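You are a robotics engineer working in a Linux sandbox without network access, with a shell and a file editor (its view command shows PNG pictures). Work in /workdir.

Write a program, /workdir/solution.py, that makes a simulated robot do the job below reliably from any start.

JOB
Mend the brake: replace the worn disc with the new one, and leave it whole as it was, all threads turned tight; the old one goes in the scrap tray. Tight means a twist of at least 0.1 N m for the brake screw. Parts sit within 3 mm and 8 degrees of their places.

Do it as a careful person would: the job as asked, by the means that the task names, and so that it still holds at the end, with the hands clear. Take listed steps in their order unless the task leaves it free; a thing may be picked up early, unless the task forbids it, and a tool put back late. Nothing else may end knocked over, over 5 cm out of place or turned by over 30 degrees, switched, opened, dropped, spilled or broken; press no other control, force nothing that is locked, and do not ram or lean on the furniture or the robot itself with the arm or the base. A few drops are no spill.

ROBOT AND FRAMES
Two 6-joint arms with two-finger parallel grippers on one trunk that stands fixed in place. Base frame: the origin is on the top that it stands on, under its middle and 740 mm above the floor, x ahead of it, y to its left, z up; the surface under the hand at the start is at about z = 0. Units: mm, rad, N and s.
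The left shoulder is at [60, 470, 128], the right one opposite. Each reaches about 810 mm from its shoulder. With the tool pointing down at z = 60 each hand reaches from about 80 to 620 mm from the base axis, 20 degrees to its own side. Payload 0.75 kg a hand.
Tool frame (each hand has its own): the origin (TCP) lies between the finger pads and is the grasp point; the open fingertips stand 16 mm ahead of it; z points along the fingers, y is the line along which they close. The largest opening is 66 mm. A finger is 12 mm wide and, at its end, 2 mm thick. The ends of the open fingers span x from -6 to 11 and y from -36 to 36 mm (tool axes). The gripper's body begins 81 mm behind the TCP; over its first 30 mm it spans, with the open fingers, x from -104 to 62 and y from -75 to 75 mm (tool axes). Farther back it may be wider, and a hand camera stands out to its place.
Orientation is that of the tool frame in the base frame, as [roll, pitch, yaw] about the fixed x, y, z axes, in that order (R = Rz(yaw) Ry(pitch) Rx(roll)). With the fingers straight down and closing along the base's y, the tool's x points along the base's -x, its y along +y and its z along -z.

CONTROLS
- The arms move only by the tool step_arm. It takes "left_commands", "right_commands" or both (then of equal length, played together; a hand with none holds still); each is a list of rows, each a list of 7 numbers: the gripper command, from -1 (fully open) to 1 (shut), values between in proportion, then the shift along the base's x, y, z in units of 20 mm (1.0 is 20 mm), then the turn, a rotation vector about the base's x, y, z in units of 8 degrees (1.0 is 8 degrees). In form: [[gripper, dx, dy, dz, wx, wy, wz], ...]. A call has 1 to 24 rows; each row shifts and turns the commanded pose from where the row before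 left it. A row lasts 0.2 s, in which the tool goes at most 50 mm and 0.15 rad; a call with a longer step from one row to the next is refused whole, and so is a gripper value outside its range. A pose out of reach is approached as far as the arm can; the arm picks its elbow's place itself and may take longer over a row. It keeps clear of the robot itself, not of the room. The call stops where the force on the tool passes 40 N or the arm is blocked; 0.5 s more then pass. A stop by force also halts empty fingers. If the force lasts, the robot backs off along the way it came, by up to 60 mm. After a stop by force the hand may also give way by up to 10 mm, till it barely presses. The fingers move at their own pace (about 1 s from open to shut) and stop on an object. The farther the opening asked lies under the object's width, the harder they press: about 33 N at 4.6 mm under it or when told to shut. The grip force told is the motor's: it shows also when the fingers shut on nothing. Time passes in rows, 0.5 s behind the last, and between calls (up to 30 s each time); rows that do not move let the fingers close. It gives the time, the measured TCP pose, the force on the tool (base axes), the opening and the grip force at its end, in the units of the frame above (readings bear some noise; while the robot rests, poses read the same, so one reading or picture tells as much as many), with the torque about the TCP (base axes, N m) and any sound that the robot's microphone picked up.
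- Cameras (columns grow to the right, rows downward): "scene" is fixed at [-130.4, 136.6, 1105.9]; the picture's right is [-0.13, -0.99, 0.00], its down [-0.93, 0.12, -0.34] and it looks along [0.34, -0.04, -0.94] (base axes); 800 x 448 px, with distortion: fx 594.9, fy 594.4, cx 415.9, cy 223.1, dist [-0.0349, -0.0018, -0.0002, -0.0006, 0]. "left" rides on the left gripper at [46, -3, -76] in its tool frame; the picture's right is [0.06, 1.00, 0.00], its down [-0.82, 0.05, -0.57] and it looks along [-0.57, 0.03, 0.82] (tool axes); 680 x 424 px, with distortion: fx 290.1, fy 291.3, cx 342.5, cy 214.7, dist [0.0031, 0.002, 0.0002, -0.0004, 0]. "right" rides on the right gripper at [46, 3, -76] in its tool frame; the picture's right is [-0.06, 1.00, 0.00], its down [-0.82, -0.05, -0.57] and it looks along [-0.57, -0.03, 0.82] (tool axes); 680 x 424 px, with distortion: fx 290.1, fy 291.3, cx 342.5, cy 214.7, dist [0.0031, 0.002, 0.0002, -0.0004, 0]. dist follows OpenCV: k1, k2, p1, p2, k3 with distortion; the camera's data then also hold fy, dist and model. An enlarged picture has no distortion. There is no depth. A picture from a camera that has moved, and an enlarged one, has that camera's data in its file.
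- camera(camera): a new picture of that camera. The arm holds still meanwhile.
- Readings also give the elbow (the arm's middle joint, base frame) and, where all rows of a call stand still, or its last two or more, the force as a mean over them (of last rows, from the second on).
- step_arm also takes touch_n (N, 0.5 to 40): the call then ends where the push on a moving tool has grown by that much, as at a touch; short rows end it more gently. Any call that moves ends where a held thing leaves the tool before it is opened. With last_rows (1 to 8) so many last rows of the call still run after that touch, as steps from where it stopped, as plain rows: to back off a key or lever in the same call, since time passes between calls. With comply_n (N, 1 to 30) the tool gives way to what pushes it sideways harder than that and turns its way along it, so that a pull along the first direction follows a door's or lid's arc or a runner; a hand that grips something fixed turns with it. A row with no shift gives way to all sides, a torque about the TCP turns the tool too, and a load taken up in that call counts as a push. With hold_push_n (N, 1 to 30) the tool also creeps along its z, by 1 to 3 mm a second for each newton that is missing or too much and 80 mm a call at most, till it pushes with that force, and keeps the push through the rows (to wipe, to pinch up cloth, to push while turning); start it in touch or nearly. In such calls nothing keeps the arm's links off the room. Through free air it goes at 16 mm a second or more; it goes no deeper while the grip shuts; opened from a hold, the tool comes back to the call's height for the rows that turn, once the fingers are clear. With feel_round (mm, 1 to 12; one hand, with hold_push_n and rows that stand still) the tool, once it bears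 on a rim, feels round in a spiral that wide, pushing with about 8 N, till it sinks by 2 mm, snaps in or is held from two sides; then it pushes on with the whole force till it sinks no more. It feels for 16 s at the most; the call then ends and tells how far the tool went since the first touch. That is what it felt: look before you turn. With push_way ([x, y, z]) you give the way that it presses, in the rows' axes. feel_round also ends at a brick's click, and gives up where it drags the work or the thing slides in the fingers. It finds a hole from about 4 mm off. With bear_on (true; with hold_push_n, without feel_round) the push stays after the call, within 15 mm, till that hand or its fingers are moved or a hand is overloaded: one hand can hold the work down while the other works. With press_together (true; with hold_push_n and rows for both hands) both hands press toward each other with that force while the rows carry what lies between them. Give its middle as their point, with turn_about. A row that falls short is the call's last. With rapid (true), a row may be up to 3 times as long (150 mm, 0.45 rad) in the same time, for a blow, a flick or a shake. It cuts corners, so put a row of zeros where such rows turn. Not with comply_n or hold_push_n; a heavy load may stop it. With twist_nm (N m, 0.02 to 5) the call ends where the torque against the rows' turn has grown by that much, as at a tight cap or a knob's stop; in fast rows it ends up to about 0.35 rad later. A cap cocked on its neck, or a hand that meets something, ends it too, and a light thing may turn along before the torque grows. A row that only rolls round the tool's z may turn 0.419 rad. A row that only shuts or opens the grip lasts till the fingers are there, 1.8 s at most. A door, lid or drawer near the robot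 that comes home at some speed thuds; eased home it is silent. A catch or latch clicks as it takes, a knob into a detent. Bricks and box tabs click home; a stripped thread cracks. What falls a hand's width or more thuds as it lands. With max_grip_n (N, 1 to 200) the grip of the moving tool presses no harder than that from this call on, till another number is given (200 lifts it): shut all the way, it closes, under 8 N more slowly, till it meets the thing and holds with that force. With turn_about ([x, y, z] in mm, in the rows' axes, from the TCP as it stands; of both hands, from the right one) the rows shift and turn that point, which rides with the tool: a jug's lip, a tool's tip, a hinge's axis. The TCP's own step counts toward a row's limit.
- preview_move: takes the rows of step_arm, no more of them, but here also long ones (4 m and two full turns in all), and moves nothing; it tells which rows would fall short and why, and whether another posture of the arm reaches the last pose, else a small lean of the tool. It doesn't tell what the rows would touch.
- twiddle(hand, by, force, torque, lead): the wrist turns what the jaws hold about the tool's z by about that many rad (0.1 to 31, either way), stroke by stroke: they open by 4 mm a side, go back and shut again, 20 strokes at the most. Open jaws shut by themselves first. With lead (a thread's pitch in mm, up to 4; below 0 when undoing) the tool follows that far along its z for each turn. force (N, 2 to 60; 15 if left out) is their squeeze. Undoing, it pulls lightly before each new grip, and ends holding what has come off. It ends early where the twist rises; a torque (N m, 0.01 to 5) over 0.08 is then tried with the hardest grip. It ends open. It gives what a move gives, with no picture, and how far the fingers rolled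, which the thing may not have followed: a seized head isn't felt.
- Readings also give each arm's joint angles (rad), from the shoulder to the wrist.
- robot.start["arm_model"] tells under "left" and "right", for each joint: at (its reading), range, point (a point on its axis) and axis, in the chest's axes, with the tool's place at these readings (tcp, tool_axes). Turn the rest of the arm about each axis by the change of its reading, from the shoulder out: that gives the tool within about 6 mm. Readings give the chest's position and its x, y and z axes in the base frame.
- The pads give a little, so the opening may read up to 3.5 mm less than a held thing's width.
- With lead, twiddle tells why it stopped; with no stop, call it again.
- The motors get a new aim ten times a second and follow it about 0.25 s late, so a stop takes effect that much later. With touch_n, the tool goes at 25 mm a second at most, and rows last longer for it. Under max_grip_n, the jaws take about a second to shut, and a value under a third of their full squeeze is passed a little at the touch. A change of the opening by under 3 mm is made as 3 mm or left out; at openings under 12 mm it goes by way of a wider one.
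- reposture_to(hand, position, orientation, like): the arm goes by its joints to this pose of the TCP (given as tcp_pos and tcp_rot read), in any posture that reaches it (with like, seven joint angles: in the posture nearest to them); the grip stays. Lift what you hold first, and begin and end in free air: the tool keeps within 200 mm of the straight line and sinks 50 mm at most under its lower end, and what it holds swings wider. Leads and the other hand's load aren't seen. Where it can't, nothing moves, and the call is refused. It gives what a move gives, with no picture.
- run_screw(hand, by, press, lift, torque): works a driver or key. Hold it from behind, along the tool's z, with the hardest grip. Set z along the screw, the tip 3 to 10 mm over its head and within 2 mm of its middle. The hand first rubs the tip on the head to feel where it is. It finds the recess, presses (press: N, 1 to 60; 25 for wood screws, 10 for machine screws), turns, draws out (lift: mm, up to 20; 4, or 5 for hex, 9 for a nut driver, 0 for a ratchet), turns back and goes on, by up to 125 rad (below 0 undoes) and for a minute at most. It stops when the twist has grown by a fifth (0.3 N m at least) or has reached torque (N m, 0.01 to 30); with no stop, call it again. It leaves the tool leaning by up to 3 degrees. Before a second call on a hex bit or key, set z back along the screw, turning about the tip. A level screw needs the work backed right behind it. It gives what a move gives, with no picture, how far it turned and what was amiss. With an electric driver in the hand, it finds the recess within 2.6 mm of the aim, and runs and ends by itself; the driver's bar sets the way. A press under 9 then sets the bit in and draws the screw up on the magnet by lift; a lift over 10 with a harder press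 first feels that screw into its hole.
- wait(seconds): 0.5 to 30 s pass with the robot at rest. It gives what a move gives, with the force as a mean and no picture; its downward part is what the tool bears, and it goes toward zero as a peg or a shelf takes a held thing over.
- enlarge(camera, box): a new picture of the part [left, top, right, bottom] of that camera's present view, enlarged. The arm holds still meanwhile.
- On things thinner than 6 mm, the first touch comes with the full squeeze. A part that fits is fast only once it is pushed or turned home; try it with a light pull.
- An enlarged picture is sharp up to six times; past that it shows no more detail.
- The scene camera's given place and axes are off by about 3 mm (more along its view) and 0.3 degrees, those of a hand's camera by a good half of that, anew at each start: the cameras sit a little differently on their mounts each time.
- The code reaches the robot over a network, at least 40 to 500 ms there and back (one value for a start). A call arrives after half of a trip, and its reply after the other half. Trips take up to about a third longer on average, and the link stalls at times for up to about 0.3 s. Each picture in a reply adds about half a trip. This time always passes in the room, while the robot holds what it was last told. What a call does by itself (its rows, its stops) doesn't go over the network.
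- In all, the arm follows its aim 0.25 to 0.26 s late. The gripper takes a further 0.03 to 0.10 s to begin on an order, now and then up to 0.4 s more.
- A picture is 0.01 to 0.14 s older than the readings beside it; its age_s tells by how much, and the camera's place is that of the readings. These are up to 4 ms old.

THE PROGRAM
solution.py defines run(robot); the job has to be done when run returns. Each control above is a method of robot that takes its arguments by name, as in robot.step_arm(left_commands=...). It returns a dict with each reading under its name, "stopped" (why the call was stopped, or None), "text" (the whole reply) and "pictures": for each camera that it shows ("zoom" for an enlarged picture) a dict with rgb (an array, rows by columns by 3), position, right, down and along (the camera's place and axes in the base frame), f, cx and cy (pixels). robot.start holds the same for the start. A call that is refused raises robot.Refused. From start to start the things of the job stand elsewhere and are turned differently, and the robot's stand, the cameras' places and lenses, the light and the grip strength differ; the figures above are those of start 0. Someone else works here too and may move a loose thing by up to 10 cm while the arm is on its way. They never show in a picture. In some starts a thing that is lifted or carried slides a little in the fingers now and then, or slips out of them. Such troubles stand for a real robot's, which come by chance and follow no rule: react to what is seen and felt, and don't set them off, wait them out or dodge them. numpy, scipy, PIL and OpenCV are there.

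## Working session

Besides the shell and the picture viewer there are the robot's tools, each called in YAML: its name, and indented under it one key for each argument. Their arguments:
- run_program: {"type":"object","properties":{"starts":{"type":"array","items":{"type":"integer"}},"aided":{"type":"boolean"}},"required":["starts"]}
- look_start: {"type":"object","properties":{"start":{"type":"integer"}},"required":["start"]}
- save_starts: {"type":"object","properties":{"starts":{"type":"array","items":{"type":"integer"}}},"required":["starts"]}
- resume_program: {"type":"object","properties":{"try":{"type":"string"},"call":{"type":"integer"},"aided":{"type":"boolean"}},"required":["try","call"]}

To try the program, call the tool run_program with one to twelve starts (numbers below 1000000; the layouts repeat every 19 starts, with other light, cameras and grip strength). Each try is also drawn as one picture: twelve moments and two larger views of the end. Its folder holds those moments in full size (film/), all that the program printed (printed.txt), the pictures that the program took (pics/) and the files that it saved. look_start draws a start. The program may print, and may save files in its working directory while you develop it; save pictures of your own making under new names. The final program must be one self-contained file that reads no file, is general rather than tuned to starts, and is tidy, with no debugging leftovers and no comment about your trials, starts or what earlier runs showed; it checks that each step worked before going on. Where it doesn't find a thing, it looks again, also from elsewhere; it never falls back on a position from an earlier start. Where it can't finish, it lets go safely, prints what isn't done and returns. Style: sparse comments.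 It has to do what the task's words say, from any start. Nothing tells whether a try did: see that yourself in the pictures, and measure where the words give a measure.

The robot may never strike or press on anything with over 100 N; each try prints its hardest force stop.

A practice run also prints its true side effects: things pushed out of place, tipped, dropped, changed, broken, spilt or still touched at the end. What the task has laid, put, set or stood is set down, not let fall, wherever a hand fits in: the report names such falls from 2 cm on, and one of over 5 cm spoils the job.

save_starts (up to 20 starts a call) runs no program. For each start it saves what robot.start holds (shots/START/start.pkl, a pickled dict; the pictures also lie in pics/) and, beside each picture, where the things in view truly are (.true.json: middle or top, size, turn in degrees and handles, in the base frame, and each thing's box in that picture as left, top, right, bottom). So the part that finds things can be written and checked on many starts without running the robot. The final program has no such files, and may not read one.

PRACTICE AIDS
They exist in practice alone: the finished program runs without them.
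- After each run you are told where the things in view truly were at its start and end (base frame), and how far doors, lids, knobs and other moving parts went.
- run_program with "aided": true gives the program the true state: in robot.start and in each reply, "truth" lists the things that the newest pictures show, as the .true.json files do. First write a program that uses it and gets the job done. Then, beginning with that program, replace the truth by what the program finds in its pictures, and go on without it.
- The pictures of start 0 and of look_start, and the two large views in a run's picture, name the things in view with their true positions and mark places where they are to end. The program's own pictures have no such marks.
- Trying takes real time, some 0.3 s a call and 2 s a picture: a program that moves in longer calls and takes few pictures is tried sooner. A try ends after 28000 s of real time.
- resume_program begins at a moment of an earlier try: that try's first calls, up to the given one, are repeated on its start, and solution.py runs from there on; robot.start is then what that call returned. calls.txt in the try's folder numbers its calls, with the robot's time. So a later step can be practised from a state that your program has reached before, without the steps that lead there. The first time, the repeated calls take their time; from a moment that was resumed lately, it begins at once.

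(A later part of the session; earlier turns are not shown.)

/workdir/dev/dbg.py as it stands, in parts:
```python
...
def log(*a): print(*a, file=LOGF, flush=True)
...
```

run_program:
  starts: [38,39,41,42,43,45,46,48,52,54,55,56]
  aided: true

```text
start 38: the program ran to its end; ended at 1037 s after 649 calls; force stops 0; side effects: none; picture: runs/065_start38/film.png
truly, at the start (base frame, mm): joint motor middle [146.0, -77.0, 52.0], turned -109.0 degrees; new disc middle [15.0, 154.0, 13.0], turned -54.0 degrees; pressure plate middle [146.0, -77.0, 88.0], turned -109.0 degrees; green magnet housing middle [146.0, -77.0, 102.0], turned -109.0 degrees; brake screw middle [135.0, -109.0, 96.0], turned -109.0 degrees; worn disc middle [146.0, -77.0, 80.0], turned -109.0 degrees; scrap tray top [114.0, -254.0, 4.0], turned -97.0 degrees; scrap tray middle [114.0, -254.0, 15.0], turned -97.0 degrees; cross screwdriver middle [205.0, 261.0, 24.0], turned -78.0 degrees
truly, at the end (base frame, mm): joint motor middle [142.0, -72.0, 52.0], turned -114.0 degrees; new disc middle [142.0, -72.0, 80.0], turned -24.0 degrees; pressure plate middle [141.0, -72.0, 88.0], turned -114.0 degrees; green magnet housing middle [141.0, -72.0, 102.0], turned -114.0 degrees; brake screw middle [155.0, -41.0, 100.0], turned -118.0 degrees; brake screw middle [128.0, -103.0, 100.0], turned 9.0 degrees; worn disc middle [111.0, -256.0, 8.0], turned -100.0 degrees; scrap tray top [117.0, -249.0, 4.0], turned -97.0 degrees; cross screwdriver middle [207.0, 260.0, 24.0], turned -78.0 degrees; repair board middle [126.0, 245.0, 9.0], turned -78.0 degrees; scrap tray middle [117.0, -249.0, 15.0], turned -97.0 degrees; green hose plug middle [106.0, 692.0,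 16.0], turned 0.0 degrees; blue hose plug middle [65.0, 692.0, 16.0], turned 0.0 degrees
saved step1 at 20 t 29.8
saved step2 at 262 t 417.1
saved step3 at 335 t 546.6
saved step4 at 377 t 629.9
saved step5 at 408 t 672.5
saved step6 at 456 t 732.3
putting the cover back: the cover does not go on
putting the cover back: the motor has moved
putting the cover back: the cover does not reach its seat
   !! 900.9 stopped in row 5 (left hand): the held thing left the tool; the commanded pose is now the measured one []
putting the cover back: the cover is not where it was
Not done: putting the cover back; tightening the screws; putting the driver back

start 39: the program ran to its end; ended at 416 s after 237 calls; force stops 0; side effects: none; picture: runs/065_start39/film.png
truly, at the start (base frame, mm): joint motor middle [253.0, -59.0, 52.0], turned -100.0 degrees; new disc middle [9.0, 98.0, 10.0], turned -153.0 degrees; pressure plate middle [253.0, -59.0, 88.0], turned -100.0 degrees; green magnet housing middle [253.0, -59.0, 102.0], turned -100.0 degrees; brake screw middle [259.0, -26.0, 96.0], turned -100.0 degrees; brake screw middle [248.0, -93.0, 96.0], turned -100.0 degrees; worn disc middle [253.0, -59.0, 80.0], turned -100.0 degrees; brake leaflet middle [470.0, 19.0, 133.0], turned -83.0 degrees; cross screwdriver middle [205.0, 253.0, 24.0], turned -78.0 degrees; scrap tray middle [133.0, -247.0, 15.0], turned -110.0 degrees; repair board middle [127.0, 236.0, 9.0], turned -78.0 degrees
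truly, at the end (base frame, mm): joint motor middle [253.0, -59.0, 52.0], turned -100.0 degrees; new disc middle [9.0, 98.0, 10.0], turned -153.0 degrees; pressure plate middle [253.0, -59.0, 88.0], turned -100.0 degrees; green magnet housing middle [253.0, -59.0, 102.0], turned -100.0 degrees; brake screw middle [259.0, -26.0, 96.0], turned -100.0 degrees; brake screw middle [248.0, -93.0, 100.0], turned -122.0 degrees; worn disc middle [253.0, -59.0, 80.0], turned -100.0 degrees; cross screwdriver middle [207.0, 250.0, 24.0], turned -78.0 degrees; scrap tray middle [133.0, -247.0, 15.0], turned -110.0 degrees; repair board middle [127.0, 236.0, 9.0], turned -78.0 degrees
saved step1 at 40 t 79.9
undoing the screws: the motor has moved
undoing the screws: the motor has moved
undoing the screws: the motor has moved
undoing the screws: the motor has moved
Not done: undoing the screws; laying the driver down; taking the cover off; putting the worn disc in the scrap tray; fitting the new disc; putting the cover back; tightening the screws; putting the driver back

start 41: the program ran to its end; ended at 1071 s after 723 calls; force stops 1, the hardest at 46 N; side effects: none; picture: runs/065_start41/film.png
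truly, at the start (base frame, mm): joint motor middle [163.0, 96.0, 52.0], turned 98.0 degrees; new disc middle [177.0, -72.0, 12.0], turned -47.0 degrees; pressure plate middle [163.0, 96.0, 88.0], turned 98.0 degrees; green magnet housing middle [163.0, 96.0, 102.0], turned 98.0 degrees; scrap tray top [113.0, 279.0, 4.0], turned 111.0 degrees; green hose plug middle [144.0, -642.0, 16.0], turned 180.0 degrees; red hose plug middle [103.0, -642.0, 16.0], turned 180.0 degrees; scrap tray middle [113.0, 279.0, 15.0], turned 111.0 degrees
truly, at the end (base frame, mm): joint motor middle [163.0, 96.0, 52.0], turned 98.0 degrees; pressure plate middle [163.0, 96.0, 88.0], turned 98.0 degrees; green magnet housing middle [163.0, 96.0, 102.0], turned 99.0 degrees; brake screw middle [168.0, 63.0, 96.0], turned 61.0 degrees; brake screw middle [158.0, 130.0, 96.0], turned 111.0 degrees; worn disc middle [116.0, 283.0, 8.0], turned 112.0 degrees; scrap tray top [119.0, 275.0, 4.0], turned 111.0 degrees; yellow hose plug middle [226.0, -642.0, 16.0], turned 180.0 degrees; blue hose plug middle [185.0, -642.0, 16.0], turned 180.0 degrees; green hose plug middle [144.0, -642.0, 16.0], turned 180.0 degrees; scrap tray middle [119.0, 275.0, 15.0], turned 111.0 degrees; red hose plug middle [103.0, -642.0, 16.0], turned 180.0 degrees; repair board middle [76.0, -213.0, 9.0], turned 105.0 degrees
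saved step1 at 20 t 29.4
saved step2 at 202 t 325.5
saved step3 at 237 t 388.5
   !! 445.5 stopped in row 1 (left hand): the force on the tool passed its limit at 46 N (the readings are from after the stop); the commanded pose is now the measured one []
taking the cover off: stopped in row 1 (left hand): the force on the tool passed its limit at 46 N (the readings are from after the stop); the commanded pose is now the measured one
saved step4 at 281 t 469.6
saved step5 at 312 t 511.1
saved step6 at 368 t 584.8
saved step7 at 431 t 665.9
tightening the screws: the driver was missed
saved step8 at 690 t 1016.7
saved step9 at 723 t 1071.4
The brake is mended.

start 42: the program crashed; ended at 1491 s after 843 calls; force stops 1, the hardest at 45 N; side effects: none; picture: runs/065_start42/film.png
truly, at the start (base frame, mm): joint motor middle [125.0, 18.0, 52.0], turned -95.0 degrees; new disc middle [-32.0, 234.0, 13.0], turned 162.0 degrees; pressure plate middle [125.0, 18.0, 88.0], turned -95.0 degrees; green magnet housing middle [125.0, 18.0, 102.0], turned -95.0 degrees; brake screw middle [122.0, -16.0, 96.0], turned -95.0 degrees; worn disc middle [125.0, 18.0, 80.0], turned -95.0 degrees; scrap tray top [12.0, -242.0, 4.0], turned -110.0 degrees; brake leaflet middle [379.0, 23.0, 133.0], turned -94.0 degrees; cross screwdriver middle [103.0, 225.0, 24.0], turned -102.0 degrees; scrap tray middle [12.0, -242.0, 15.0], turned -110.0 degrees; repair board middle [25.0, 242.0, 9.0], turned -102.0 degrees
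truly, at the end (base frame, mm): joint motor middle [125.0, 18.0, 52.0], turned -95.0 degrees; new disc middle [125.0, 18.0, 80.0], turned 176.0 degrees; pressure plate middle [125.0, 19.0, 88.0], turned -95.0 degrees; green magnet housing middle [257.0, 4.0, 10.0], turned -71.0 degrees; brake screw middle [256.0, -36.0, 4.0], turned 52.0 degrees; worn disc middle [8.0, -240.0, 8.0], turned -71.0 degrees; scrap tray top [12.0, -234.0, 4.0], turned -109.0 degrees; brake leaflet middle [380.0, 23.0, 133.0], turned -93.0 degrees; cross screwdriver middle [103.0, 222.0, 24.0], turned -101.0 degrees; repair board middle [25.0, 242.0, 9.0], turned -102.0 degrees; scrap tray middle [12.0, -234.0, 15.0], turned -109.0 degrees
saved step1 at 21 t 35.0
undoing the screws: the driver is not where it should be
saved step2 at 247 t 474.1
   !! 545.1 stopped in row 1 (left hand): the force on the tool passed its limit at 45 N (the readings are from after the stop); the commanded pose is now the measured one []
laying the driver down: stopped in row 1 (left hand): the force on the tool passed its limit at 45 N (the readings are from after the stop); the commanded pose is now the measured one
saved step3 at 337 t 650.7
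saved step4 at 374 t 728.4
saved step5 at 409 t 789.2
saved step6 at 457 t 859.6
putting the cover back: the housing does not come off
putting the cover back: the housing does not go on
putting the cover back: the housing is not where it was
putting the cover back: the housing is not where it was
Traceback (most recent call last):
  File "solution.py", line 1888, in run
    left = job.work()
  File "solution.py", line 1844, in work
    step()
    ~~~~^^
  File "solution.py", line 1808, in close
    misfit = self.mount(part)
  File "solution.py", line 1734, in mount
    arm, G = self.take(part, self.seats(part))
             ~~~~~~~~~^^^^^^^^^^^^^^^^^^^^^^^^
  File "solution.py", line 1599, in take
    self.see_part(arm, part, 25)
    ~~~~~~~~~~~~~^^^^^^^^^^^^^^^
  File "solution.py", line 1571, in see_part
    raise Failed(f"the {part.name} is not where it was")
<run_path>.Failed: the housing is not where it was

start 43: the program ran to its end; ended at 807 s after 482 calls; force stops 8, the hardest at 44 N; side effects: none; picture: runs/065_start43/film.png
truly, at the start (base frame, mm): joint motor middle [165.0, -39.0, 52.0], turned -108.0 degrees; new disc middle [17.0, 151.0, 13.0], turned -48.0 degrees; pressure plate middle [165.0, -39.0, 88.0], turned -108.0 degrees; green magnet housing middle [165.0, -39.0, 102.0], turned -108.0 degrees; scrap tray top [48.0, -288.0, 4.0], turned -90.0 degrees; brake leaflet middle [383.0, -84.0, 133.0], turned -83.0 degrees; cross screwdriver middle [153.0, 212.0, 24.0], turned -82.0 degrees; red hose plug middle [97.0, 642.0, 16.0], turned 0.0 degrees; scrap tray middle [48.0, -288.0, 15.0], turned -90.0 degrees; hose chart middle [417.0, 870.0, 133.0], turned -90.0 degrees; green hose plug middle [56.0, 642.0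, 16.0], turned 0.0 degrees
truly, at the end (base frame, mm): joint motor middle [165.0, -39.0, 52.0], turned -108.0 degrees; new disc middle [97.0, 153.0, 13.0], turned -46.0 degrees; pressure plate middle [95.0, -155.0, 4.0], turned 134.0 degrees; green magnet housing middle [95.0, -155.0, 18.0], turned 134.0 degrees; worn disc middle [234.0, -265.0, 4.0], turned 159.0 degrees; scrap tray top [44.0, -279.0, 4.0], turned -90.0 degrees; cross screwdriver middle [154.0, 211.0, 24.0], turned -83.0 degrees; green hose plug middle [56.0, 642.0, 16.0], turned 0.0 degrees; scrap tray middle [44.0, -279.0, 15.0], turned -90.0 degrees; blue hose plug middle [15.0, 642.0, 16.0], turned 0.0 degrees; brake leaflet middle [383.0, -84.0, 133.0], turned -83.0 degrees
ured one ['heard: thud']
laying the driver down: the new disc slipped out of the hand
saved step3 at 293 t 500.4
saved step4 at 331 t 566.0
   !! 612.0 stopped in row 5 (right hand): the force on the tool passed its limit at 41 N (the readings are from after the stop); the commanded pose is now the measured one []
putting the worn disc in the scrap tray: stopped in row 5 (right hand): the force on the tool passed its limit at 41 N (the readings are from after the stop); the commanded pose is now the measured one
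   !! 628.6 stopped in row 5 (right hand): the force on the tool passed its limit at 40 N (the readings are from after the stop); the commanded pose is now the measured one []
   !! 661.2 stopped in row 5 (right hand): the force on the tool passed its limit at 43 N (the readings are from after the stop); the commanded pose is now the measured one []
putting the worn disc in the scrap tray: stopped in row 5 (right hand): the force on the tool passed its limit at 43 N (the readings are from after the stop); the commanded pose is now the measured one
   !! 673.7 stopped in row 4 (right hand): the force on the tool passed its limit at 40 N (the readings are from after the stop); the commanded pose is now the measured one []
   !! 705.9 stopped in row 5 (right hand): the force on the tool passed its limit at 44 N (the readings are from after the stop); the commanded pose is now the measured one []
putting the worn disc in the scrap tray: stopped in row 5 (right hand): the force on the tool passed its limit at 44 N (the readings are from after the stop); the commanded pose is now the measured one
   !! 722.4 stopped in row 5 (right hand): the force on the tool passed its limit at 43 N (the readings are from after the stop); the commanded pose is now the measured one []
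   !! 754.7 stopped in row 5 (right hand): the force on the tool passed its limit at 44 N (the readings are from after the stop); the commanded pose is now the measured one []
putting the worn disc in the scrap tray: stopped in row 5 (right hand): the force on the tool passed its limit at 44 N (the readings are from after the stop); the commanded pose is now the measured one
   !! 769.7 stopped in row 5 (right hand): the force on the tool passed its limit at 43 N (the readings are from after the stop); the commanded pose is now the measured one []
Not done: putting the worn disc in the scrap tray; fitting the new disc; putting the cover back; tightening the screws; putting the driver back

start 45: the program ran to its end; ended at 681 s after 419 calls; force stops 6, the hardest at 48 N; side effects: br worn was dropped, not set down; picture: runs/065_start45/film.png
truly, at the start (base frame, mm): joint motor middle [144.0, 2.0, 52.0], turned -140.0 degrees; new disc middle [39.0, 188.0, 13.0], turned 161.0 degrees; pressure plate middle [144.0, 2.0, 88.0], turned -140.0 degrees; green magnet housing middle [144.0, 2.0, 102.0], turned -140.0 degrees; brake screw middle [170.0, 24.0, 96.0], turned -140.0 degrees; brake screw middle [118.0, -19.0, 96.0], turned -140.0 degrees; scrap tray top [61.0, -293.0, 4.0], turned -82.0 degrees; cross screwdriver middle [181.0, 246.0, 24.0], turned -81.0 degrees; brake leaflet middle [398.0, -69.0, 133.0], turned -94.0 degrees; hose chart middle [417.0, 870.0, 133.0], turned -90.0 degrees; repair board middle [102.0, 233.0, 9.0], turned -81.0 degrees; scrap tray middle [61.0, -293.0, 15.0], turned -82.0 degrees
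truly, at the end (base frame, mm): joint motor middle [144.0, 2.0, 52.0], turned -140.0 degrees; new disc middle [39.0, 188.0, 13.0], turned 161.0 degrees; pressure plate middle [113.0, 169.0, 13.0], turned -140.0 degrees; green magnet housing middle [113.0, 169.0, 27.0], turned -140.0 degrees; brake screw middle [139.0, 191.0, 21.0], turned 158.0 degrees; brake screw middle [87.0, 148.0, 21.0], turned 163.0 degrees; worn disc middle [111.0, -278.0, 23.0], turned 93.0 degrees; scrap tray top [32.0, -287.0, 4.0], turned -82.0 degrees; cross screwdriver middle [182.0, 243.0, 24.0], turned -81.0 degrees; red hose plug middle [97.0, 642.0, 16.0], turned 0.0 degrees; repair board middle [102.0, 233.0, 9.0], turned -81.0 degrees; green hose plug middle [56.0, 642.0, 16.0], turned 0.0 degrees; scrap tray middle [32.0, -287.0, 15.0], turned -82.0 degrees
saved step1 at 20 t 31.2
saved step2 at 236 t 386.0
saved step3 at 267 t 439.4
saved step4 at 302 t 499.3
   !! 552.9 stopped in row 5 (right hand): the force on the tool passed its limit at 43 N (the readings are from after the stop); the commanded pose is now the measured one []
putting the worn disc in the scrap tray: stopped in row 5 (right hand): the force on the tool passed its limit at 43 N (the readings are from after the stop); the commanded pose is now the measured one
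   !! 568.0 stopped in row 5 (right hand): the force on the tool passed its limit at 40 N (the readings are from after the stop); the commanded pose is now the measured one []
   !! 596.8 stopped in row 4 (right hand): the force on the tool passed its limit at 42 N (the readings are from after the stop); the commanded pose is now the measured one []
putting the worn disc in the scrap tray: stopped in row 4 (right hand): the force on the tool passed its limit at 42 N (the readings are from after the stop); the commanded pose is now the measured one
   !! 611.9 stopped in row 5 (right hand): the force on the tool passed its limit at 40 N (the readings are from after the stop); the commanded pose is now the measured one []
   !! 640.7 stopped in row 4 (right hand): the force on the tool passed its limit at 42 N (the readings are from after the stop); the commanded pose is now the measured one []
putting the worn disc in the scrap tray: stopped in row 4 (right hand): the force on the tool passed its limit at 42 N (the readings are from after the stop); the commanded pose is now the measured one
   !! 658.5 stopped in row 5 (right hand): the force on the tool passed its limit at 48 N (the readings are from after the stop); the commanded pose is now the measured one []
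   !! 673.9 stopped in row 7 (right hand): the held thing left the tool; the commanded pose is now the measured one ['heard: thud']
putting the worn disc in the scrap tray: the worn disc slipped out of the hand
Not done: putting the worn disc in the scrap tray; fitting the new disc; putting the cover back; tightening the screws; putting the driver back

start 46: the program ran to its end; ended at 1153 s after 770 calls; force stops 3, the hardest at 49 N; side effects: none; picture: runs/065_start46/film.png
truly, at the start (base frame, mm): joint motor middle [151.0, -54.0, 52.0], turned -131.0 degrees; new disc middle [25.0, 151.0, 13.0], turned 39.0 degrees; pressure plate middle [151.0, -54.0, 88.0], turned -131.0 degrees; green magnet housing middle [151.0, -54.0, 102.0], turned -131.0 degrees; brake screw middle [174.0, -28.0, 96.0], turned -131.0 degrees; brake screw middle [129.0, -80.0, 96.0], turned -131.0 degrees; scrap tray top [71.0, -281.0, 4.0], turned -80.0 degrees; cross screwdriver middle [203.0, 186.0, 24.0], turned -89.0 degrees; brake leaflet middle [439.0, -62.0, 133.0], turned -92.0 degrees; scrap tray middle [71.0, -281.0, 15.0], turned -80.0 degrees; hose chart middle [417.0, 870.0, 133.0], turned -90.0 degrees; repair board middle [123.0, 184.0, 9.0], turned -89.0 degrees
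truly, at the end (base frame, mm): joint motor middle [151.0, -54.0, 52.0], turned -131.0 degrees; new disc middle [151.0, -54.0, 80.0], turned 139.0 degrees; pressure plate middle [151.0, -54.0, 88.0], turned -131.0 degrees; green magnet housing middle [152.0, -54.0, 102.0], turned -132.0 degrees; brake screw middle [174.0, -28.0, 96.0], turned 122.0 degrees; brake screw middle [129.0, -80.0, 96.0], turned -47.0 degrees; worn disc middle [69.0, -286.0, 8.0], turned -158.0 degrees; scrap tray top [70.0, -278.0, 4.0], turned -80.0 degrees; cross screwdriver middle [204.0, 184.0, 24.0], turned -90.0 degrees; scrap tray middle [70.0, -278.0, 15.0], turned -80.0 degrees; repair board middle [123.0, 184.0, 9.0], turned -89.0 degrees
saved step1 at 20 t 31.1
saved step2 at 230 t 377.1
   !! 433.6 stopped in row 1 (left hand): the force on the tool passed its limit at 49 N (the readings are from after the stop); the commanded pose is now the measured one []
laying the driver down: stopped in row 1 (left hand): the force on the tool passed its limit at 49 N (the readings are from after the stop); the commanded pose is now the measured one
saved step3 at 300 t 503.2
saved step4 at 332 t 564.4
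   !! 601.0 stopped in row 5 (right hand): the force on the tool passed its limit at 42 N (the readings are from after the stop); the commanded pose is now the measured one []
putting the worn disc in the scrap tray: stopped in row 5 (right hand): the force on the tool passed its limit at 42 N (the readings are from after the stop); the commanded pose is now the measured one
   !! 616.6 stopped in row 5 (right hand): the force on the tool passed its limit at 42 N (the readings are from after the stop); the commanded pose is now the measured one []
saved step5 at 391 t 647.4
saved step6 at 446 t 714.9
saved step7 at 501 t 777.4
saved step8 at 737 t 1096.0
saved step9 at 770 t 1153.0
The brake is mended.

start 48: the program ran to its end; ended at 767 s after 492 calls; force stops 0; side effects: none; picture: runs/065_start48/film.png
truly, at the start (base frame, mm): joint motor middle [130.0, 51.0, 52.0], turned 68.0 degrees; new disc middle [60.0, -206.0, 13.0], turned 176.0 degrees; pressure plate middle [130.0, 51.0, 88.0], turned 68.0 degrees; green magnet housing middle [130.0, 51.0, 102.0], turned 68.0 degrees; brake screw middle [117.0, 19.0, 96.0], turned 68.0 degrees; brake screw middle [143.0, 82.0, 96.0], turned 68.0 degrees; scrap tray top [88.0, 235.0, 4.0], turned 85.0 degrees; scrap tray middle [88.0, 235.0, 15.0], turned 85.0 degrees
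truly, at the end (base frame, mm): joint motor middle [130.0, 51.0, 52.0], turned 68.0 degrees; new disc middle [51.0, -205.0, 13.0], turned 175.0 degrees; pressure plate middle [130.0, 51.0, 88.0], turned 68.0 degrees; green magnet housing middle [130.0, 51.0, 102.0], turned 68.0 degrees; brake screw middle [117.0, 20.0, 100.0], turned -115.0 degrees; brake screw middle [143.0, 83.0, 100.0], turned 65.0 degrees; scrap tray top [88.0, 235.0, 4.0], turned 85.0 degrees; yellow hose plug middle [176.0, -692.0, 16.0], turned 180.0 degrees; scrap tray middle [88.0, 235.0, 15.0], turned 85.0 degrees
saved step1 at 20 t 30.4
   !! 49.6 stopped in row 3 (right hand): the held thing left the tool; the commanded pose is now the measured one []
undoing the screws: the driver slipped out of the hand
saved step2 at 393 t 611.1
saved step3 at 424 t 668.5
taking the cover off: the cover does not come off
undoing the screws: the driver was missed
undoing the screws: the driver was missed
undoing the screws: the driver is out of reach
Not done: undoing the screws; laying the driver down; taking the cover off; putting the worn disc in the scrap tray; fitting the new disc; putting the cover back; tightening the screws; putting the driver back

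start 52: the program ran to its end; ended at 1056 s after 666 calls; force stops 0; side effects: br screw0 on the floor; picture: runs/065_start52/film.png
truly, at the start (base frame, mm): joint motor middle [143.0, 27.0, 52.0], turned 100.0 degrees; new disc middle [267.0, -206.0, 4.0], turned 119.0 degrees; pressure plate middle [143.0, 27.0, 88.0], turned 100.0 degrees; green magnet housing middle [143.0, 27.0, 102.0], turned 100.0 degrees; brake screw middle [149.0, -7.0, 96.0], turned 100.0 degrees; brake screw middle [137.0, 60.0, 96.0], turned 100.0 degrees; worn disc middle [143.0, 27.0, 80.0], turned 100.0 degrees; scrap tray top [141.0, 290.0, 4.0], turned 113.0 degrees; yellow hose plug middle [226.0, -642.0, 16.0], turned 180.0 degrees; blue hose plug middle [185.0, -642.0, 16.0], turned 180.0 degrees; green hose plug middle [144.0, -642.0, 16.0], turned 180.0 degrees; scrap tray middle [141.0, 290.0, 15.0], turned 113.0 degrees; red hose plug middle [103.0, -642.0, 16.0], turned 180.0 degrees; repair board middle [85.0, -229.0, 9.0], turned 92.0 degrees
truly, at the end (base frame, mm): joint motor middle [143.0, 27.0, 52.0], turned 100.0 degrees; new disc middle [143.0, 27.0, 80.0], turned -80.0 degrees; pressure plate middle [143.0, 27.0, 88.0], turned 100.0 degrees; green magnet housing middle [280.0, 78.0, 10.0], turned -155.0 degrees; brake screw middle [239.0, -4.0, 4.0], turned 120.0 degrees; worn disc middle [133.0, 298.0, 8.0], turned -26.0 degrees; scrap tray top [137.0, 289.0, 4.0], turned 113.0 degrees; yellow hose plug middle [226.0, -642.0, 16.0], turned 180.0 degrees; blue hose plug middle [185.0, -642.0, 16.0], turned 180.0 degrees; green hose plug middle [144.0, -642.0, 16.0], turned 180.0 degrees; scrap tray middle [137.0, 289.0,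 15.0], turned 113.0 degrees; red hose plug middle [103.0, -642.0, 16.0], turned 180.0 degrees; repair board middle [85.0, -229.0, 9.0], turned 92.0 degrees
saved step1 at 20 t 32.7
saved step2 at 218 t 390.7
saved step3 at 249 t 453.6
saved step4 at 288 t 526.3
saved step5 at 318 t 575.8
saved step6 at 372 t 655.1
putting the cover back: the housing does not go on
   !! 958.3 None ['heard: thud, thud']
putting the cover back: the housing can't be put aside
putting the cover back: the housing can't be put aside
putting the cover back: the housing can't be put aside
Not done: putting the cover back; tightening the screws; putting the driver back

start 54: the program ran to its end; ended at 568 s after 315 calls; force stops 0; side effects: none; picture: runs/065_start54/film.png
truly, at the start (base frame, mm): joint motor middle [153.0, -14.0, 52.0], turned -76.0 degrees; new disc middle [14.0, 98.0, 10.0], turned 151.0 degrees; pressure plate middle [153.0, -14.0, 88.0], turned -76.0 degrees; green magnet housing middle [153.0, -14.0, 102.0], turned -76.0 degrees; brake screw middle [145.0, 19.0, 96.0], turned -76.0 degrees; brake screw middle [161.0, -47.0, 96.0], turned -76.0 degrees; scrap tray top [120.0, -267.0, 4.0], turned -111.0 degrees; brake leaflet middle [466.0, 21.0, 133.0], turned -95.0 degrees; cross screwdriver middle [217.0, 240.0, 24.0], turned -82.0 degrees; repair board middle [138.0, 228.0, 9.0], turned -82.0 degrees; scrap tray middle [120.0, -267.0, 15.0], turned -111.0 degrees
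truly, at the end (base frame, mm): joint motor middle [153.0, -14.0, 52.0], turned -76.0 degrees; new disc middle [14.0, 98.0, 10.0], turned 151.0 degrees; pressure plate middle [153.0, -14.0, 88.0], turned -76.0 degrees; green magnet housing middle [153.0, -14.0, 102.0], turned -76.0 degrees; brake screw middle [145.0, 19.0, 99.0], turned -113.0 degrees; brake screw middle [161.0, -47.0, 100.0], turned -147.0 degrees; scrap tray top [120.0, -267.0, 4.0], turned -111.0 degrees; cross screwdriver middle [217.0, 237.0, 24.0], turned -82.0 degrees; repair board middle [138.0, 228.0, 9.0], turned -82.0 degrees; scrap tray middle [120.0, -267.0, 15.0], turned -111.0 degrees
saved step1 at 20 t 32.9
saved step2 at 219 t 372.4
laying the driver down: the new disc is out of reach
laying the driver down: the new disc is out of reach
laying the driver down: the new disc is out of reach
laying the driver down: the new disc is out of reach
Not done: laying the driver down; taking the cover off; putting the worn disc in the scrap tray; fitting the new disc; putting the cover back; tightening the screws; putting the driver back

start 55: the program ran to its end; ended at 938 s after 672 calls; force stops 0; side effects: none; picture: runs/065_start55/film.png
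truly, at the start (base frame, mm): joint motor middle [179.0, -75.0, 52.0], turned -59.0 degrees; new disc middle [12.0, 89.0, 9.0], turned -27.0 degrees; pressure plate middle [179.0, -75.0, 88.0], turned -59.0 degrees; green magnet housing middle [179.0, -75.0, 102.0], turned -59.0 degrees; scrap tray top [122.0, -278.0, 4.0], turned -94.0 degrees; scrap tray middle [122.0, -278.0, 15.0], turned -94.0 degrees; cross screwdriver middle [223.0, 231.0, 24.0], turned -88.0 degrees; red hose plug middle [147.0, 692.0, 16.0], turned 0.0 degrees; brake leaflet middle [429.0, -27.0, 133.0], turned -95.0 degrees; repair board middle [143.0, 228.0, 9.0], turned -88.0 degrees; green hose plug middle [106.0, 692.0, 16.0], turned 0.0 degrees
truly, at the end (base frame, mm): joint motor middle [179.0, -75.0, 52.0], turned -59.0 degrees; new disc middle [179.0, -75.0, 80.0], turned 32.0 degrees; pressure plate middle [179.0, -74.0, 88.0], turned -59.0 degrees; green magnet housing middle [179.0, -74.0, 102.0], turned -59.0 degrees; brake screw middle [161.0, -46.0, 96.0], turned -149.0 degrees; brake screw middle [197.0, -104.0, 96.0], turned 30.0 degrees; worn disc middle [117.0, -280.0, 8.0], turned 87.0 degrees; scrap tray top [120.0, -272.0, 4.0], turned -94.0 degrees; cross screwdriver middle [225.0, 229.0, 24.0], turned -88.0 degrees; scrap tray middle [120.0, -272.0, 15.0], turned -94.0 degrees; repair board middle [143.0, 228.0, 9.0], turned -88.0 degrees; red hose plug middle [147.0, 692.0, 16.0], turned 0.0 degrees; green hose plug middle [106.0, 692.0, 16.0], turned 0.0 degrees
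saved step1 at 20 t 28.0
saved step2 at 201 t 309.4
   !! 335.1 None ["left hand out of reach, approached as far as the arm can: row 3 (row 3: the arm would meet the robot's body; short by 6.0 mm and 0.0 rad)"]
saved step3 at 271 t 425.6
saved step4 at 307 t 482.6
saved step5 at 337 t 519.0
saved step6 at 396 t 583.0
saved step7 at 440 t 631.5
saved step8 at 640 t 882.4
saved step9 at 672 t 938.3
The brake is mended.

start 56: the program crashed; ended at 1163 s after 731 calls; force stops 0; side effects: br driver is still touched; picture: runs/065_start56/film.png
truly, at the start (base frame, mm): joint motor middle [112.0, 29.0, 52.0], turned -92.0 degrees; new disc middle [265.0, 15.0, 4.0], turned -145.0 degrees; pressure plate middle [112.0, 29.0, 88.0], turned -92.0 degrees; green magnet housing middle [112.0, 29.0, 102.0], turned -92.0 degrees; brake screw middle [113.0, 63.0, 96.0], turned -92.0 degrees; brake screw middle [111.0, -5.0, 96.0], turned -92.0 degrees; scrap tray top [120.0, -241.0, 4.0], turned -92.0 degrees; brake leaflet middle [450.0, -12.0, 133.0], turned -101.0 degrees; cross screwdriver middle [213.0, 262.0, 24.0], turned -81.0 degrees; scrap tray middle [120.0, -241.0, 15.0], turned -92.0 degrees; repair board middle [134.0, 250.0, 9.0], turned -81.0 degrees
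truly, at the end (base frame, mm): joint motor middle [112.0, 29.0, 52.0], turned -92.0 degrees; new disc middle [147.0, 199.0, 13.0], turned 125.0 degrees; pressure plate middle [112.0, 29.0, 88.0], turned -92.0 degrees; green magnet housing middle [112.0, 28.0, 102.0], turned -91.0 degrees; brake screw middle [113.0, 63.0, 100.0], turned -9.0 degrees; brake screw middle [111.0, -5.0, 100.0], turned -110.0 degrees; scrap tray top [120.0, -241.0, 4.0], turned -92.0 degrees; cross screwdriver middle [146.0, 52.0, 214.0], turned 151.0 degrees; repair board middle [134.0, 250.0, 9.0], turned -81.0 degrees; brake leaflet middle [450.0, -12.0, 133.0], turned -101.0 degrees; scrap tray middle [120.0, -241.0, 15.0], turned -92.0 degrees
saved step1 at 20 t 32.5
saved step2 at 240 t 411.2
saved step3 at 312 t 546.0
taking the cover off: the cover does not come off
undoing the screws: the motor has moved
saved step2 at 460 t 794.3
saved step3 at 497 t 852.7
taking the cover off: the cover does not come off
undoing the screws: the bit does not stay on a screw
undoing the screws: the motor has moved
undoing the screws: the bit does not stay on a screw
Traceback (most recent call last):
  File "solution.py", line 1888, in run
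    left = job.work()
  File "solution.py", line 1844, in work
    step()
    ~~~~^^
  File "solution.py", line 1778, in loosen
    self.undo(screw)
    ~~~~~~~~~^^^^^^^
  File "solution.py", line 1459, in undo
    strokes -= bool(self.whirl(screw, 0.35, 0.5, IN, OUT))
                    ~~~~~~~~~~^^^^^^^^^^^^^^^^^^^^^^^^^^^
  File "solution.py", line 1429, in whirl
    return self.stroke(screw, start, ways[-1], gain, lambda arm: all(arm.wind(way * ROLL, 0.29, twist_nm=GUARD) for way in ways))
           ~~~~~~~~~~~^^^^^^^^^^^^^^^^^^^^^^^^^^^^^^^^^^^^^^^^^^^^^^^^^^^^^^^^^^^^^^^^^^^^^^^^^^^^^^^^^^^^^^^^^^^^^^^^^^^^^^^^^^^
  File "solution.py", line 1424, in stroke
    raise Failed("the bit does not stay on a screw")
<run_path>.Failed: the bit does not stay on a screw
```

```bash
cd /workdir
awk '/saved step6/{f=1} f' runs/065_start38/log.txt | grep -v "^  File\|^    [a-z~^]\|Traceback\|run_path" | cut -c1-200 | head -120
```

```text
saved step6 at 456 t 732.3
plan cover 3.21 left lean 20 cam [ 0.57 -0.75  0.35] [135.54 -86.16  88.  ]
plan cover 3.21 left lean 20 cam [ 0.57 -0.75  0.35] [135.54 -86.16  88.  ]
  fit cover 0.89 156 [186.31  67.84   8.06] [ 0.98 -2.66  2.49] [-0.06 -0.2  -0.04]
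  fit cover 0.92 207 [186.25  67.69   6.49] [-0.06 -0.15 -1.57] [-0.04  0.13  0.03]
take cover [-0.38  0.46 -2.33] [ 0.13 -0.39 -0.41] [ 0.5 -1.6  2.8] 755.2
   gripped 49.9 [ 0.03 -0.5  -1.27] [-0.09 -0.48 -0.48] [-0.05  0.97  4.6 ]
   lifted [ 1.11 -4.67 -7.2 ] [-0.85 -0.31 -0.28] [ 0.6 -2.6 -8.8]
  fit cover 0.94 228 [185.45  70.98  45.38] [ 0.74  0.39 -0.29] [ 0.26  0.23 -0.32]
  fit cover 0.95 229 [145.21 -82.15 139.49] [-0.06 -0.05 -0.08] [0.03 0.21 0.08]
  fit motor 0.93 86 [135.85 -85.95  89.89] [ 0.31  0.21 -0.11] [-0.25  0.2  -0.07]
  fit cover 0.98 288 [135.43 -86.57 119.43] [0.01 0.04 0.04] [-0.02 -0.05 -0.01]
  fit motor 0.74 126 [135.05 -86.75  89.98] [-0.49 -0.59 -0.02] [ 0.05  0.   -0.08]
  fit motor 0.72 117 [134.83 -87.64  90.18] [-0.72 -1.48  0.18] [ 0.17 -0.46 -0.07]
  fit cover 0.98 288 [135.24 -86.04 111.16] [0.   0.   0.01] [-0.   -0.02 -0.01]
  fit motor 0.66 135 [135.87 -86.27  90.1 ] [ 0.33 -0.11  0.1 ] [-0.03  0.01  0.01]
  fit motor 0.67 137 [135.86 -86.19  90.34] [ 0.32 -0.03  0.34] [-0.07  0.05  0.03]
hover [ -0.09   0.13 -22.08] [0.14 0.27 0.07] 785.9 [  1.41 -32.41 -15.1    4.28   0.64   4.41]
       lower [-0.95  0.22 -3.33] [-0.5  4.3 -2.4]
       lower [ 0.22  0.21 -1.3 ] [-1.6  7.8 -3.7]
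       lower [-0.03  0.52  0.14] [ 0.5  0.  -1.7]
  fit cover 0.99 291 [135.55 -86.69 104.37] [0.   0.   0.01] [0.   0.01 0.01]
  fit motor 0.71 158 [135.35 -85.63  89.91] [-0.19  0.52 -0.09] [ 0.   -0.03  0.08]
  fit motor 0.71 155 [135.32 -85.7   89.76] [-0.22  0.46 -0.24] [ 0.   -0.11  0.08]
   sunk [ -0.26   0.95 -16.61] [-0.16  0.36  0.13] [ 0.5  0.  -1.7]
  fit cover 0.99 292 [135.78 -87.12 104.61] [ 0. -0. -0.] [-0. -0. -0.]
  fit motor 0.73 160 [135.54 -86.14  90.04] [-0.    0.01  0.04] [ 0.  0. -0.]
  fit motor 0.72 160 [135.54 -86.13  90.15] [0.   0.03 0.15] [ 0.   -0.01  0.01]
  fit cover 0.98 289 [135.52 -86.74  98.78] [0.02 0.03 0.  ] [-0.07 -0.24 -0.05]
  fit motor 0.68 156 [135.59 -86.31  89.88] [ 0.04 -0.15 -0.12] [ 0.04 -0.   -0.01]
  fit motor 0.67 152 [135.62 -86.32  89.72] [ 0.07 -0.16 -0.28] [ 0.08  0.05 -0.03]
hover [  0.07   0.41 -11.06] [-0.24  0.57  0.51] 792.8 [  1.53 -32.45 -13.82   3.11   1.37   7.3 ]
       lower [-0.03  0.41 -6.56] [-0.7  7.7  1.9]
       lower [-0.02  0.34 -6.43] [-2.   8.   1.1]
   rolled [  0.02   0.41 -10.87] [0.39 1.08 2.89] [-0.1  2.7  2.1]
   rolled [-0.12  0.37 -9.26] [0.92 1.61 5.47] [-0.9  5.3  2. ]
   rolled [-0.02  0.2  -9.14] [0.25 1.09 3.5 ] [-1.3  9.5 -1.4]
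   rolled [-0.32  0.28 -8.28] [-0.56  0.64  0.79] [-0.7  3.4 -0.7]
   rolled [-0.16 -0.06 -7.35] [-1.37  0.03 -1.72] [ 1.1 -1.6  0.4]
   rolled [ 0.21  0.03 -7.04] [-1.96 -0.46 -3.9 ] [-0.3  2.2  0.1]
   rolled [-0.07 -0.11 -6.62] [-1.77 -0.2  -2.79] [-2.   7.  -1.8]
   rolled [-0.25  0.15 -6.34] [-0.89  0.52  0.08] [-0.3  0.2 -0.3]
  fit cover 0.99 292 [136.02 -86.02  94.3 ] [ 0.26  0.35 -0.04] [-0.54 -1.84 -1.11]
  fit motor 0.63 156 [135.76 -86.16  90.17] [ 0.22 -0.    0.17] [-0.01  0.02 -0.05]
  fit motor 0.70 172 [135.75 -86.06  90.4 ] [0.21 0.09 0.4 ] [-0.04  0.11 -0.05]
   sunk [-0.38 -0.22 -5.91] [-2.58  1.6   1.14] [-0.3  0.2 -0.3]
  fit cover 0.99 292 [135.84 -85.2   95.34] [0.25 0.28 0.03] [-1.02 -2.6  -0.4 ]
  fit motor 0.70 173 [135.23 -86.18  89.78] [-0.31 -0.03 -0.22] [ 0.06 -0.02 -0.08]
  fit motor 0.67 162 [135.25 -86.24  89.58] [-0.3  -0.08 -0.42] [ 0.12 -0.05 -0.09]
  fit cover 0.97 279 [136.52 -85.29  98.26] [0.91 1.07 0.05] [-3.77 -9.68 -1.52]
  fit motor 0.68 150 [136.04 -86.11  89.87] [ 0.49  0.04 -0.13] [-0.03 -0.01  0.02]
  fit motor 0.71 158 [135.71 -86.44  90.65] [ 0.16 -0.28  0.65] [-0.07 -0.07  0.  ]
       unsettled [0.   0.22 0.07] [ 1.03 -1.64  0.01]
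hover [ -0.06   0.4  -10.91] [ 1.32 -1.54  0.01] 816.3 [ -0.32 -30.69 -12.56  13.25   2.7    5.82]
       lower [-0.51  0.82 -3.32] [-0.4  1.6  0. ]
       lower [-0.38  0.59 -3.23] [-1.6  6.4  1.3]
       lower [-0.4   0.63 -3.13] [-2.4  6.9  3.2]
   rolled [-0.89  0.77 -4.46] [ 1.62 -1.25  1.56] [-0.1  1.7  1.9]
  fit cover 0.97 283 [137.05 -86.    92.21] [ 0.52  0.81 -0.24] [-2.08 -6.45 -0.76]
  fit motor 0.63 125 [136.09 -86.37  89.93] [ 0.55 -0.22 -0.07] [ 0.06 -0.    0.03]
  fit motor 0.65 128 [136.27 -86.27  89.31] [ 0.73 -0.12 -0.69] [0.16 0.08 0.02]
   sunk [-0.99 -0.53 -4.92] [-3.79  3.05  2.33] [-0.1  1.7  1.9]
TROUBLE putting the cover back the cover does not go on 822.4
  fit motor 0.78 322 [139.33 -77.4   86.94] [33.79  8.76 -3.06] [  0.35  -0.46 176.27]
plan cover 0.10 left lean 42 cam [ 0.51 -0.55  0.67] [135.54 -86.16  88.  ]
plan cover 0.10 left lean 42 cam [ 0.51 -0.55  0.67] [135.54 -86.16  88.  ]
  fit cover 0.87 217 [ 176.64 -143.45  137.27] [-0.56  0.39 -2.58] [ 0.95 -7.97 -2.03]
  fit motor 0.87 59 [130.97 -80.53  89.29] [-4.57  5.63 -0.71] [ 1.45  0.09 -4.06]
TROUBLE putting the cover back the motor has moved 843.6
  fit motor 0.79 328 [138.95 -77.67  87.16] [37.98  2.86 -2.84] [0.27 0.23 0.29]
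plan cover 0.08 left lean 49 cam [ 0.44 -0.48  0.76] [130.97 -80.53  88.  ]
plan cover 0.08 left lean 49 cam [ 0.44 -0.48  0.76] [130.97 -80.53  88.  ]
  fit cover 0.90 222 [ 170.75 -136.77  140.54] [0.19 0.24 0.12] [-0.04 -0.18 -0.22]
  fit motor 0.76 51 [132.24 -82.63  93.69] [ 1.27 -2.1   3.69] [1.71 0.21 0.27]
  fit cover 0.93 282 [130.9 -81.  121.7] [ 0.09 -0.02 -0.13] [-0.34 -0.03  0.01]
  fit motor 0.62 136 [132.33 -77.56  89.99] [ 1.36  2.97 -0.01] [-0.02 -0.04 -0.31]
  fit motor 0.73 157 [131.53 -76.97  86.11] [ 0.56  3.56 -3.89] [-1.11 -0.49 -0.31]
  fit cover 0.91 275 [131.24 -80.24 110.49] [0.16 0.04 0.1 ] [-0.26 -0.14 -0.18]
  fit motor 0.73 164 [130.56 -80.31  90.02] [-0.41  0.22  0.02] [-0.01 -0.04 -0.03]
  fit motor 0.77 175 [130.34 -80.31  90.34] [-0.63  0.22  0.34] [-0.51 -0.11 -0.05]
hover [ -0.54  -0.06 -23.53] [ 1.05 -0.67  0.28] 879.8 [  0.1  -29.91  -8.83  12.91  -1.96   1.92]
       lower [-0.   -0.46 -3.54] [-2.4  5.7 -1.5]
       lower [-0.51 -0.17 -0.4 ] [-0.8  1.6  0.3]
       lower [-0.19  0.01  2.43] [-2.5  3.1  0.5]
  fit cover 0.92 276 [131.23 -80.5  102.08] [-0.01  0.02  0.01] [0.06 0.04 0.  ]
  fit motor 0.74 172 [131.23 -80.76  90.09] [ 0.26 -0.23  0.09] [-0.01  0.02  0.1 ]
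  fit motor 0.76 180 [131.16 -80.73  90.86] [ 0.19 -0.2   0.86] [-0.01  0.08  0.14]
   sunk [  0.02  -0.19 -13.23] [ 0.26 -1.14  0.34] [-2.5  3.1  0.5]
  fit cover 0.91 274 [131.03 -80.32 101.23] [0.   0.   0.01] [-0. -0.  0.]
  fit motor 0.72 169 [131.17 -80.69  90.11] [ 0.2  -0.16  0.11] [-0.04  0.01 -0.  ]
  fit motor 0.78 185 [131.05 -80.66  91.08] [ 0.08 -0.13  1.08] [-0.11  0.08  0.03]
  fit cover 0.92 273 [130.93 -80.24 100.12] [-0.03 -0.03 -0.03] [0.02 0.03 0.03]
  fit motor 0.76 178 [130.94 -80.53  90.01] [-0.03 -0.    0.01] [-0.    0.01 -0.01]
       unsettled [ 2.09 -1.72 -0.63] [-0.19 -1.49  1.36]
hover [  2.02  -1.54 -11.64] [ 0.11 -1.37  1.36] 892.2 [  0.19 -30.24  -8.    12.99  -2.04   2.23]
       lower [ 0.5  -0.65 -1.26] [-3.   5.3 -0.3]
       lower [ 0.21 -0.89  1.49] [-2.1  3.   0.2]
  fit cover 0.91 267 [130.89 -79.72  90.94] [ 0.01 -0.04 -0.08] [-0.03 -0.02 -0.23]
  fit motor 0.69 161 [130.9  -80.16  89.97] [-0.07  0.37 -0.03] [ 0.05 -0.04 -0.13]
  fit motor 0.79 180 [131.06 -80.2   88.44] [ 0.09  0.33 -1.56] [ 0.1  -0.19 -0.19]
   sunk [ 0.29 -0.51 -4.5 ] [-0.26 -1.67  1.02] [-2.1  3.   0.2]
       lower [ 0.32 -0.52 -5.51] [-3.   6.7  2.4]
       lower [ 0.15 -0.33 -5.52] [-0.6  1.3  2. ]
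   seated [ 0.15 -0.33 -4.52] [-0.26 -1.77  1.17] [-0.6  1.3  2. ]
TROUBLE putting the cover back the cover does not reach its seat 898.9
  fit motor 0.67 278 [139.35 -75.53  86.44] [38.38  4.99 -3.56] [  0.36  -0.4  179.13]
  fit cover 0.51 114 [301.    29.52  19.1 ] [-1.85 -5.62 15.1 ] [ 1.15 -2.27 30.81]
  fit cover 0.34 103 [  74.27 -183.61    5.76] [0.51 1.54 1.76] [-6.25 -7.83  0.28]
  fit cover 0.41 128 [ 66.98 -94.35   3.63] [-3.9  -7.03 -0.37] [-3.08 -3.39  7.67]
  fit cover 0.36 110 [96.17 -7.31 21.46] [ -3.36 -11.06  17.46] [  1.71   0.   164.51]
  fit cover 0.36 102 [ 145.63 -232.34   -5.29] [-10.99 -16.1   -9.29] [  1.04   2.73 106.31]
  fit cover 0.40 107 [408.08 -60.04  15.34] [ 0.27 15.15 11.34] [3.7  3.44 1.71]
plan cover 1.90 left lean 36 cam [-0.44 -0.68  0.58] [130.97 -80.53  88.  ]
plan cover 1.90 left lean 36 cam [-0.44 -0.68  0.58] [130.97 -80.53  88.  ]
  fit cover 0.44 84 [150.54 -58.62 147.82] [ 1.84  7.38 -8.03] [-3.08 -0.96 -0.37]
TROUBLE putting the cover back the cover is not where it was 1027.0
             ~~~~~~~~~^^^^^^^^^^^^^^^^^^^^^^^^
```

```bash
cd /workdir; cat > lg.sh <<'EOF'
#!/bin/sh
# usage: lg.sh run_start from-pattern [lines]
awk -v p="$2" '$0~p{f=1} f' runs/$1/log.txt | grep -v "^  File\|^    [a-z~^].*(\|^ *~*^^\|Traceback\|run_path" | cut -c1-${4:-190} | head -${3:-100}
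EOF
chmod +x lg.sh; ./lg.sh 065_start39 "fit" 200 | grep -v "  driver\|    held\|   touch" | awk 'NR<32 || /TROUBLE/ || /RISE/ || /motor/' | tail -75
```

```text
  fit motor 0.33 160 [433.27  40.92  92.55] [-0.15 -1.36  2.55] [-0.26 -1.86 25.  ]
  fit motor 0.87 586 [243.04 -58.46  94.09] [-0.79  2.02  4.09] [ -1.19  -4.   173.9 ]
  fit motor 0.81 373 [257.02 -72.48  90.84] [ 15.25 -16.95   0.84] [ 3.04 -0.83  0.94]
  fit motor 0.81 436 [248.55 -64.03  90.89] [ 6.79 -8.5   0.89] [-2.12 -0.52 -0.41]
  fit motor 0.34 163 [432.42  42.26  93.  ] [-1.05 -0.    3.  ] [ 0.69 -2.04 27.3 ]
  fit motor 0.85 346 [239.28 -58.39  84.2 ] [ -1.62 -24.99  -5.8 ] [-0.8   1.14 22.64]
  fit driver 0.97 185 [190.1  306.43  28.67] [5.9  1.23 4.67] [3.11 3.06 9.44]
  fit new disc 1.00 229 [ 12.6  100.19  10.62] [ 2.87 -2.91  0.62] [  3.83 -14.69  54.76]
  fit tray 0.59 377 [ 139.45 -247.67   28.85] [ 7.77 14.28  3.85] [  0.12  -0.74 121.25]
saved step1 at 40 t 79.9
pick left [0. 0.] 35.0 10.0
       unsettled [-0.02 -0.86  0.76] [-1.49 -0.67 -0.18]
  gripping [-0.02 -0.86  0.76] [-1.49 -0.67 -0.18] [-1.4  2.9 -0.5]
  taking [-0.63 -0.75 -0.32] [-0.2   0.02  0.11] roll -10
  fit motor 0.87 573 [241.46 -54.68  90.03] [-0.31  0.86  0.03] [-0.65  0.35  0.2 ]
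  fit motor 0.85 739 [241.82 -55.11  89.93] [ 0.05  0.42 -0.07] [-0.03 -0.06  0.14]
hover tip [-0.31 -0.59  6.27] lean 0.7 161.1 screw 1 [0. 0. 0.] ([248.0, -93.0, 96.0], -100.0, 0)
TURNED -1 0.75 tip [ 1.58  3.27 -0.22] F [-2.  -5.4 14.8] tw 0.07 roll -2.90 w 22.3 True None 167.9
  fit motor 0.87 747 [241.58 -55.5   90.08] [-0.18  0.03  0.08] [ 0.01  0.03 -0.03]
hover tip [-0.74  0.61  9.5 ] lean 0.1 176.1 screw 1 [0.   0.75 0.93] ([248.0, -93.0, 97.0], -128.0, 0)
TURNED -1 0.75 tip [ 1.27  0.81 -0.25] F [-2.  -4.1 15. ] tw 0.08 roll -2.89 w 22.3 True None 182.9
  fit motor 0.88 777 [241.47 -55.56  90.12] [-0.3  -0.02  0.12] [ 0.   -0.02  0.18]
hover tip [0.33 0.11 8.03] lean 0.4 190.1 screw 1 [0.   1.5  1.86] ([248.0, -93.0, 98.0], 148.0, 0)
TURNED -1 0.75 tip [ 0.31  0.68 -0.4 ] F [-1.1 -2.7 17.3] tw 0.12 roll -2.89 w 22.3 True None 196.8
  fit motor 0.86 773 [241.7  -55.8   89.87] [-0.07 -0.26 -0.13] [-0.03 -0.03  0.04]
hover tip [-0.22 -0.45  7.33] lean 0.4 201.2 screw 1 [0.   2.25 2.79] ([248.0, -93.0, 98.0], 58.0, 0)
TURNED -1 0.75 tip [ 0.43  1.09 -0.79] F [ 0.5  1.2 19.6] tw 0.10 roll -2.89 w 22.3 True None 208.1
  fit motor 0.86 767 [241.69 -55.28  89.94] [-0.08  0.25 -0.06] [-0.    0.06 -0.08]
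hover tip [-0.18 -0.54  7.1 ] lean 0.7 212.6 screw 1 [0.   3.   3.72] ([248.0, -93.0, 99.0], -32.0, 0)
TURNED -1 0.75 tip [ 0.68  0.43 -0.94] F [ 1.8  2.8 18.2] tw 0.07 roll -2.89 w 22.3 True None 219.5
  fit motor 0.77 598 [247.98 -59.    90.88] [ 6.21 -3.46  0.88] [ 0.11 -0.46 -0.3 ]
RISE 3.28 0.88 28 reckoned 3.75 ([248.0, -93.0, 100.0], -122.0, 0) 225.6
  fit motor 0.74 321 [236.05 -49.27  85.13] [-5.72  6.27 -4.87] [ 0.12 -0.22  0.2 ]
TROUBLE undoing the screws the motor has moved 231.8
  fit motor 0.33 158 [432.55  41.98  92.2 ] [-0.9  -0.28  2.2 ] [-0.17 -0.45 26.01]
  fit motor 0.84 350 [239.22 -58.49  84.19] [ -1.78 -24.12  -5.81] [-0.94  1.08 21.54]
  fit motor 0.89 671 [241.37 -54.84  88.53] [ 5.32 -5.57 -1.47] [ 0.15  0.49 -0.14]
RISE 3.93 0.77 30 reckoned 3.28 ([248.0, -93.0, 100.0], -122.0, 0) 264.1
  fit motor 0.82 380 [227.11 -43.92  86.28] [-8.94  5.34 -3.72] [ 0.01 -0.02  0.16]
TROUBLE undoing the screws the motor has moved 270.0
  fit motor 0.32 157 [432.69  42.4   92.63] [-0.82  0.11  2.63] [ 0.26 -1.53 26.49]
  fit motor 0.84 347 [239.49 -58.21  83.88] [ -1.77 -24.93  -6.12] [-0.88  1.11 21.91]
  fit motor 0.83 386 [241.35 -55.58  90.66] [ 0.02 -4.37  0.66] [-0.04  0.57  0.15]
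  fit motor 0.78 596 [236.69 -49.25  91.24] [-4.64  1.96  1.24] [-0.19 -0.6   0.2 ]
RISE 3.42 0.90 28 reckoned 3.93 ([248.0, -93.0, 100.0], -122.0, 0) 307.9
  fit motor 0.83 384 [233.93 -46.2   85.93] [-7.4   5.01 -4.07] [0.21 0.58 0.04]
TROUBLE undoing the screws the motor has moved 314.6
  fit motor 0.34 164 [432.39  43.15  92.62] [-1.05  0.89  2.62] [ 0.57 -1.23 27.47]
  fit motor 0.78 355 [236.79 -50.85  85.49] [ -2.23 -19.92  -4.51] [-0.95  0.28 17.  ]
  fit motor 0.88 681 [240.95 -51.22  88.87] [ 7.02 -5.01 -1.13] [0.13 0.56 0.02]
RISE 3.92 0.85 34 reckoned 3.42 ([248.0, -93.0, 100.0], -122.0, 0) 347.0
  fit motor 0.83 397 [222.71 -39.42  85.59] [-11.22   6.78  -4.41] [0.07 0.13 0.11]
TROUBLE undoing the screws the motor has moved 352.8
```

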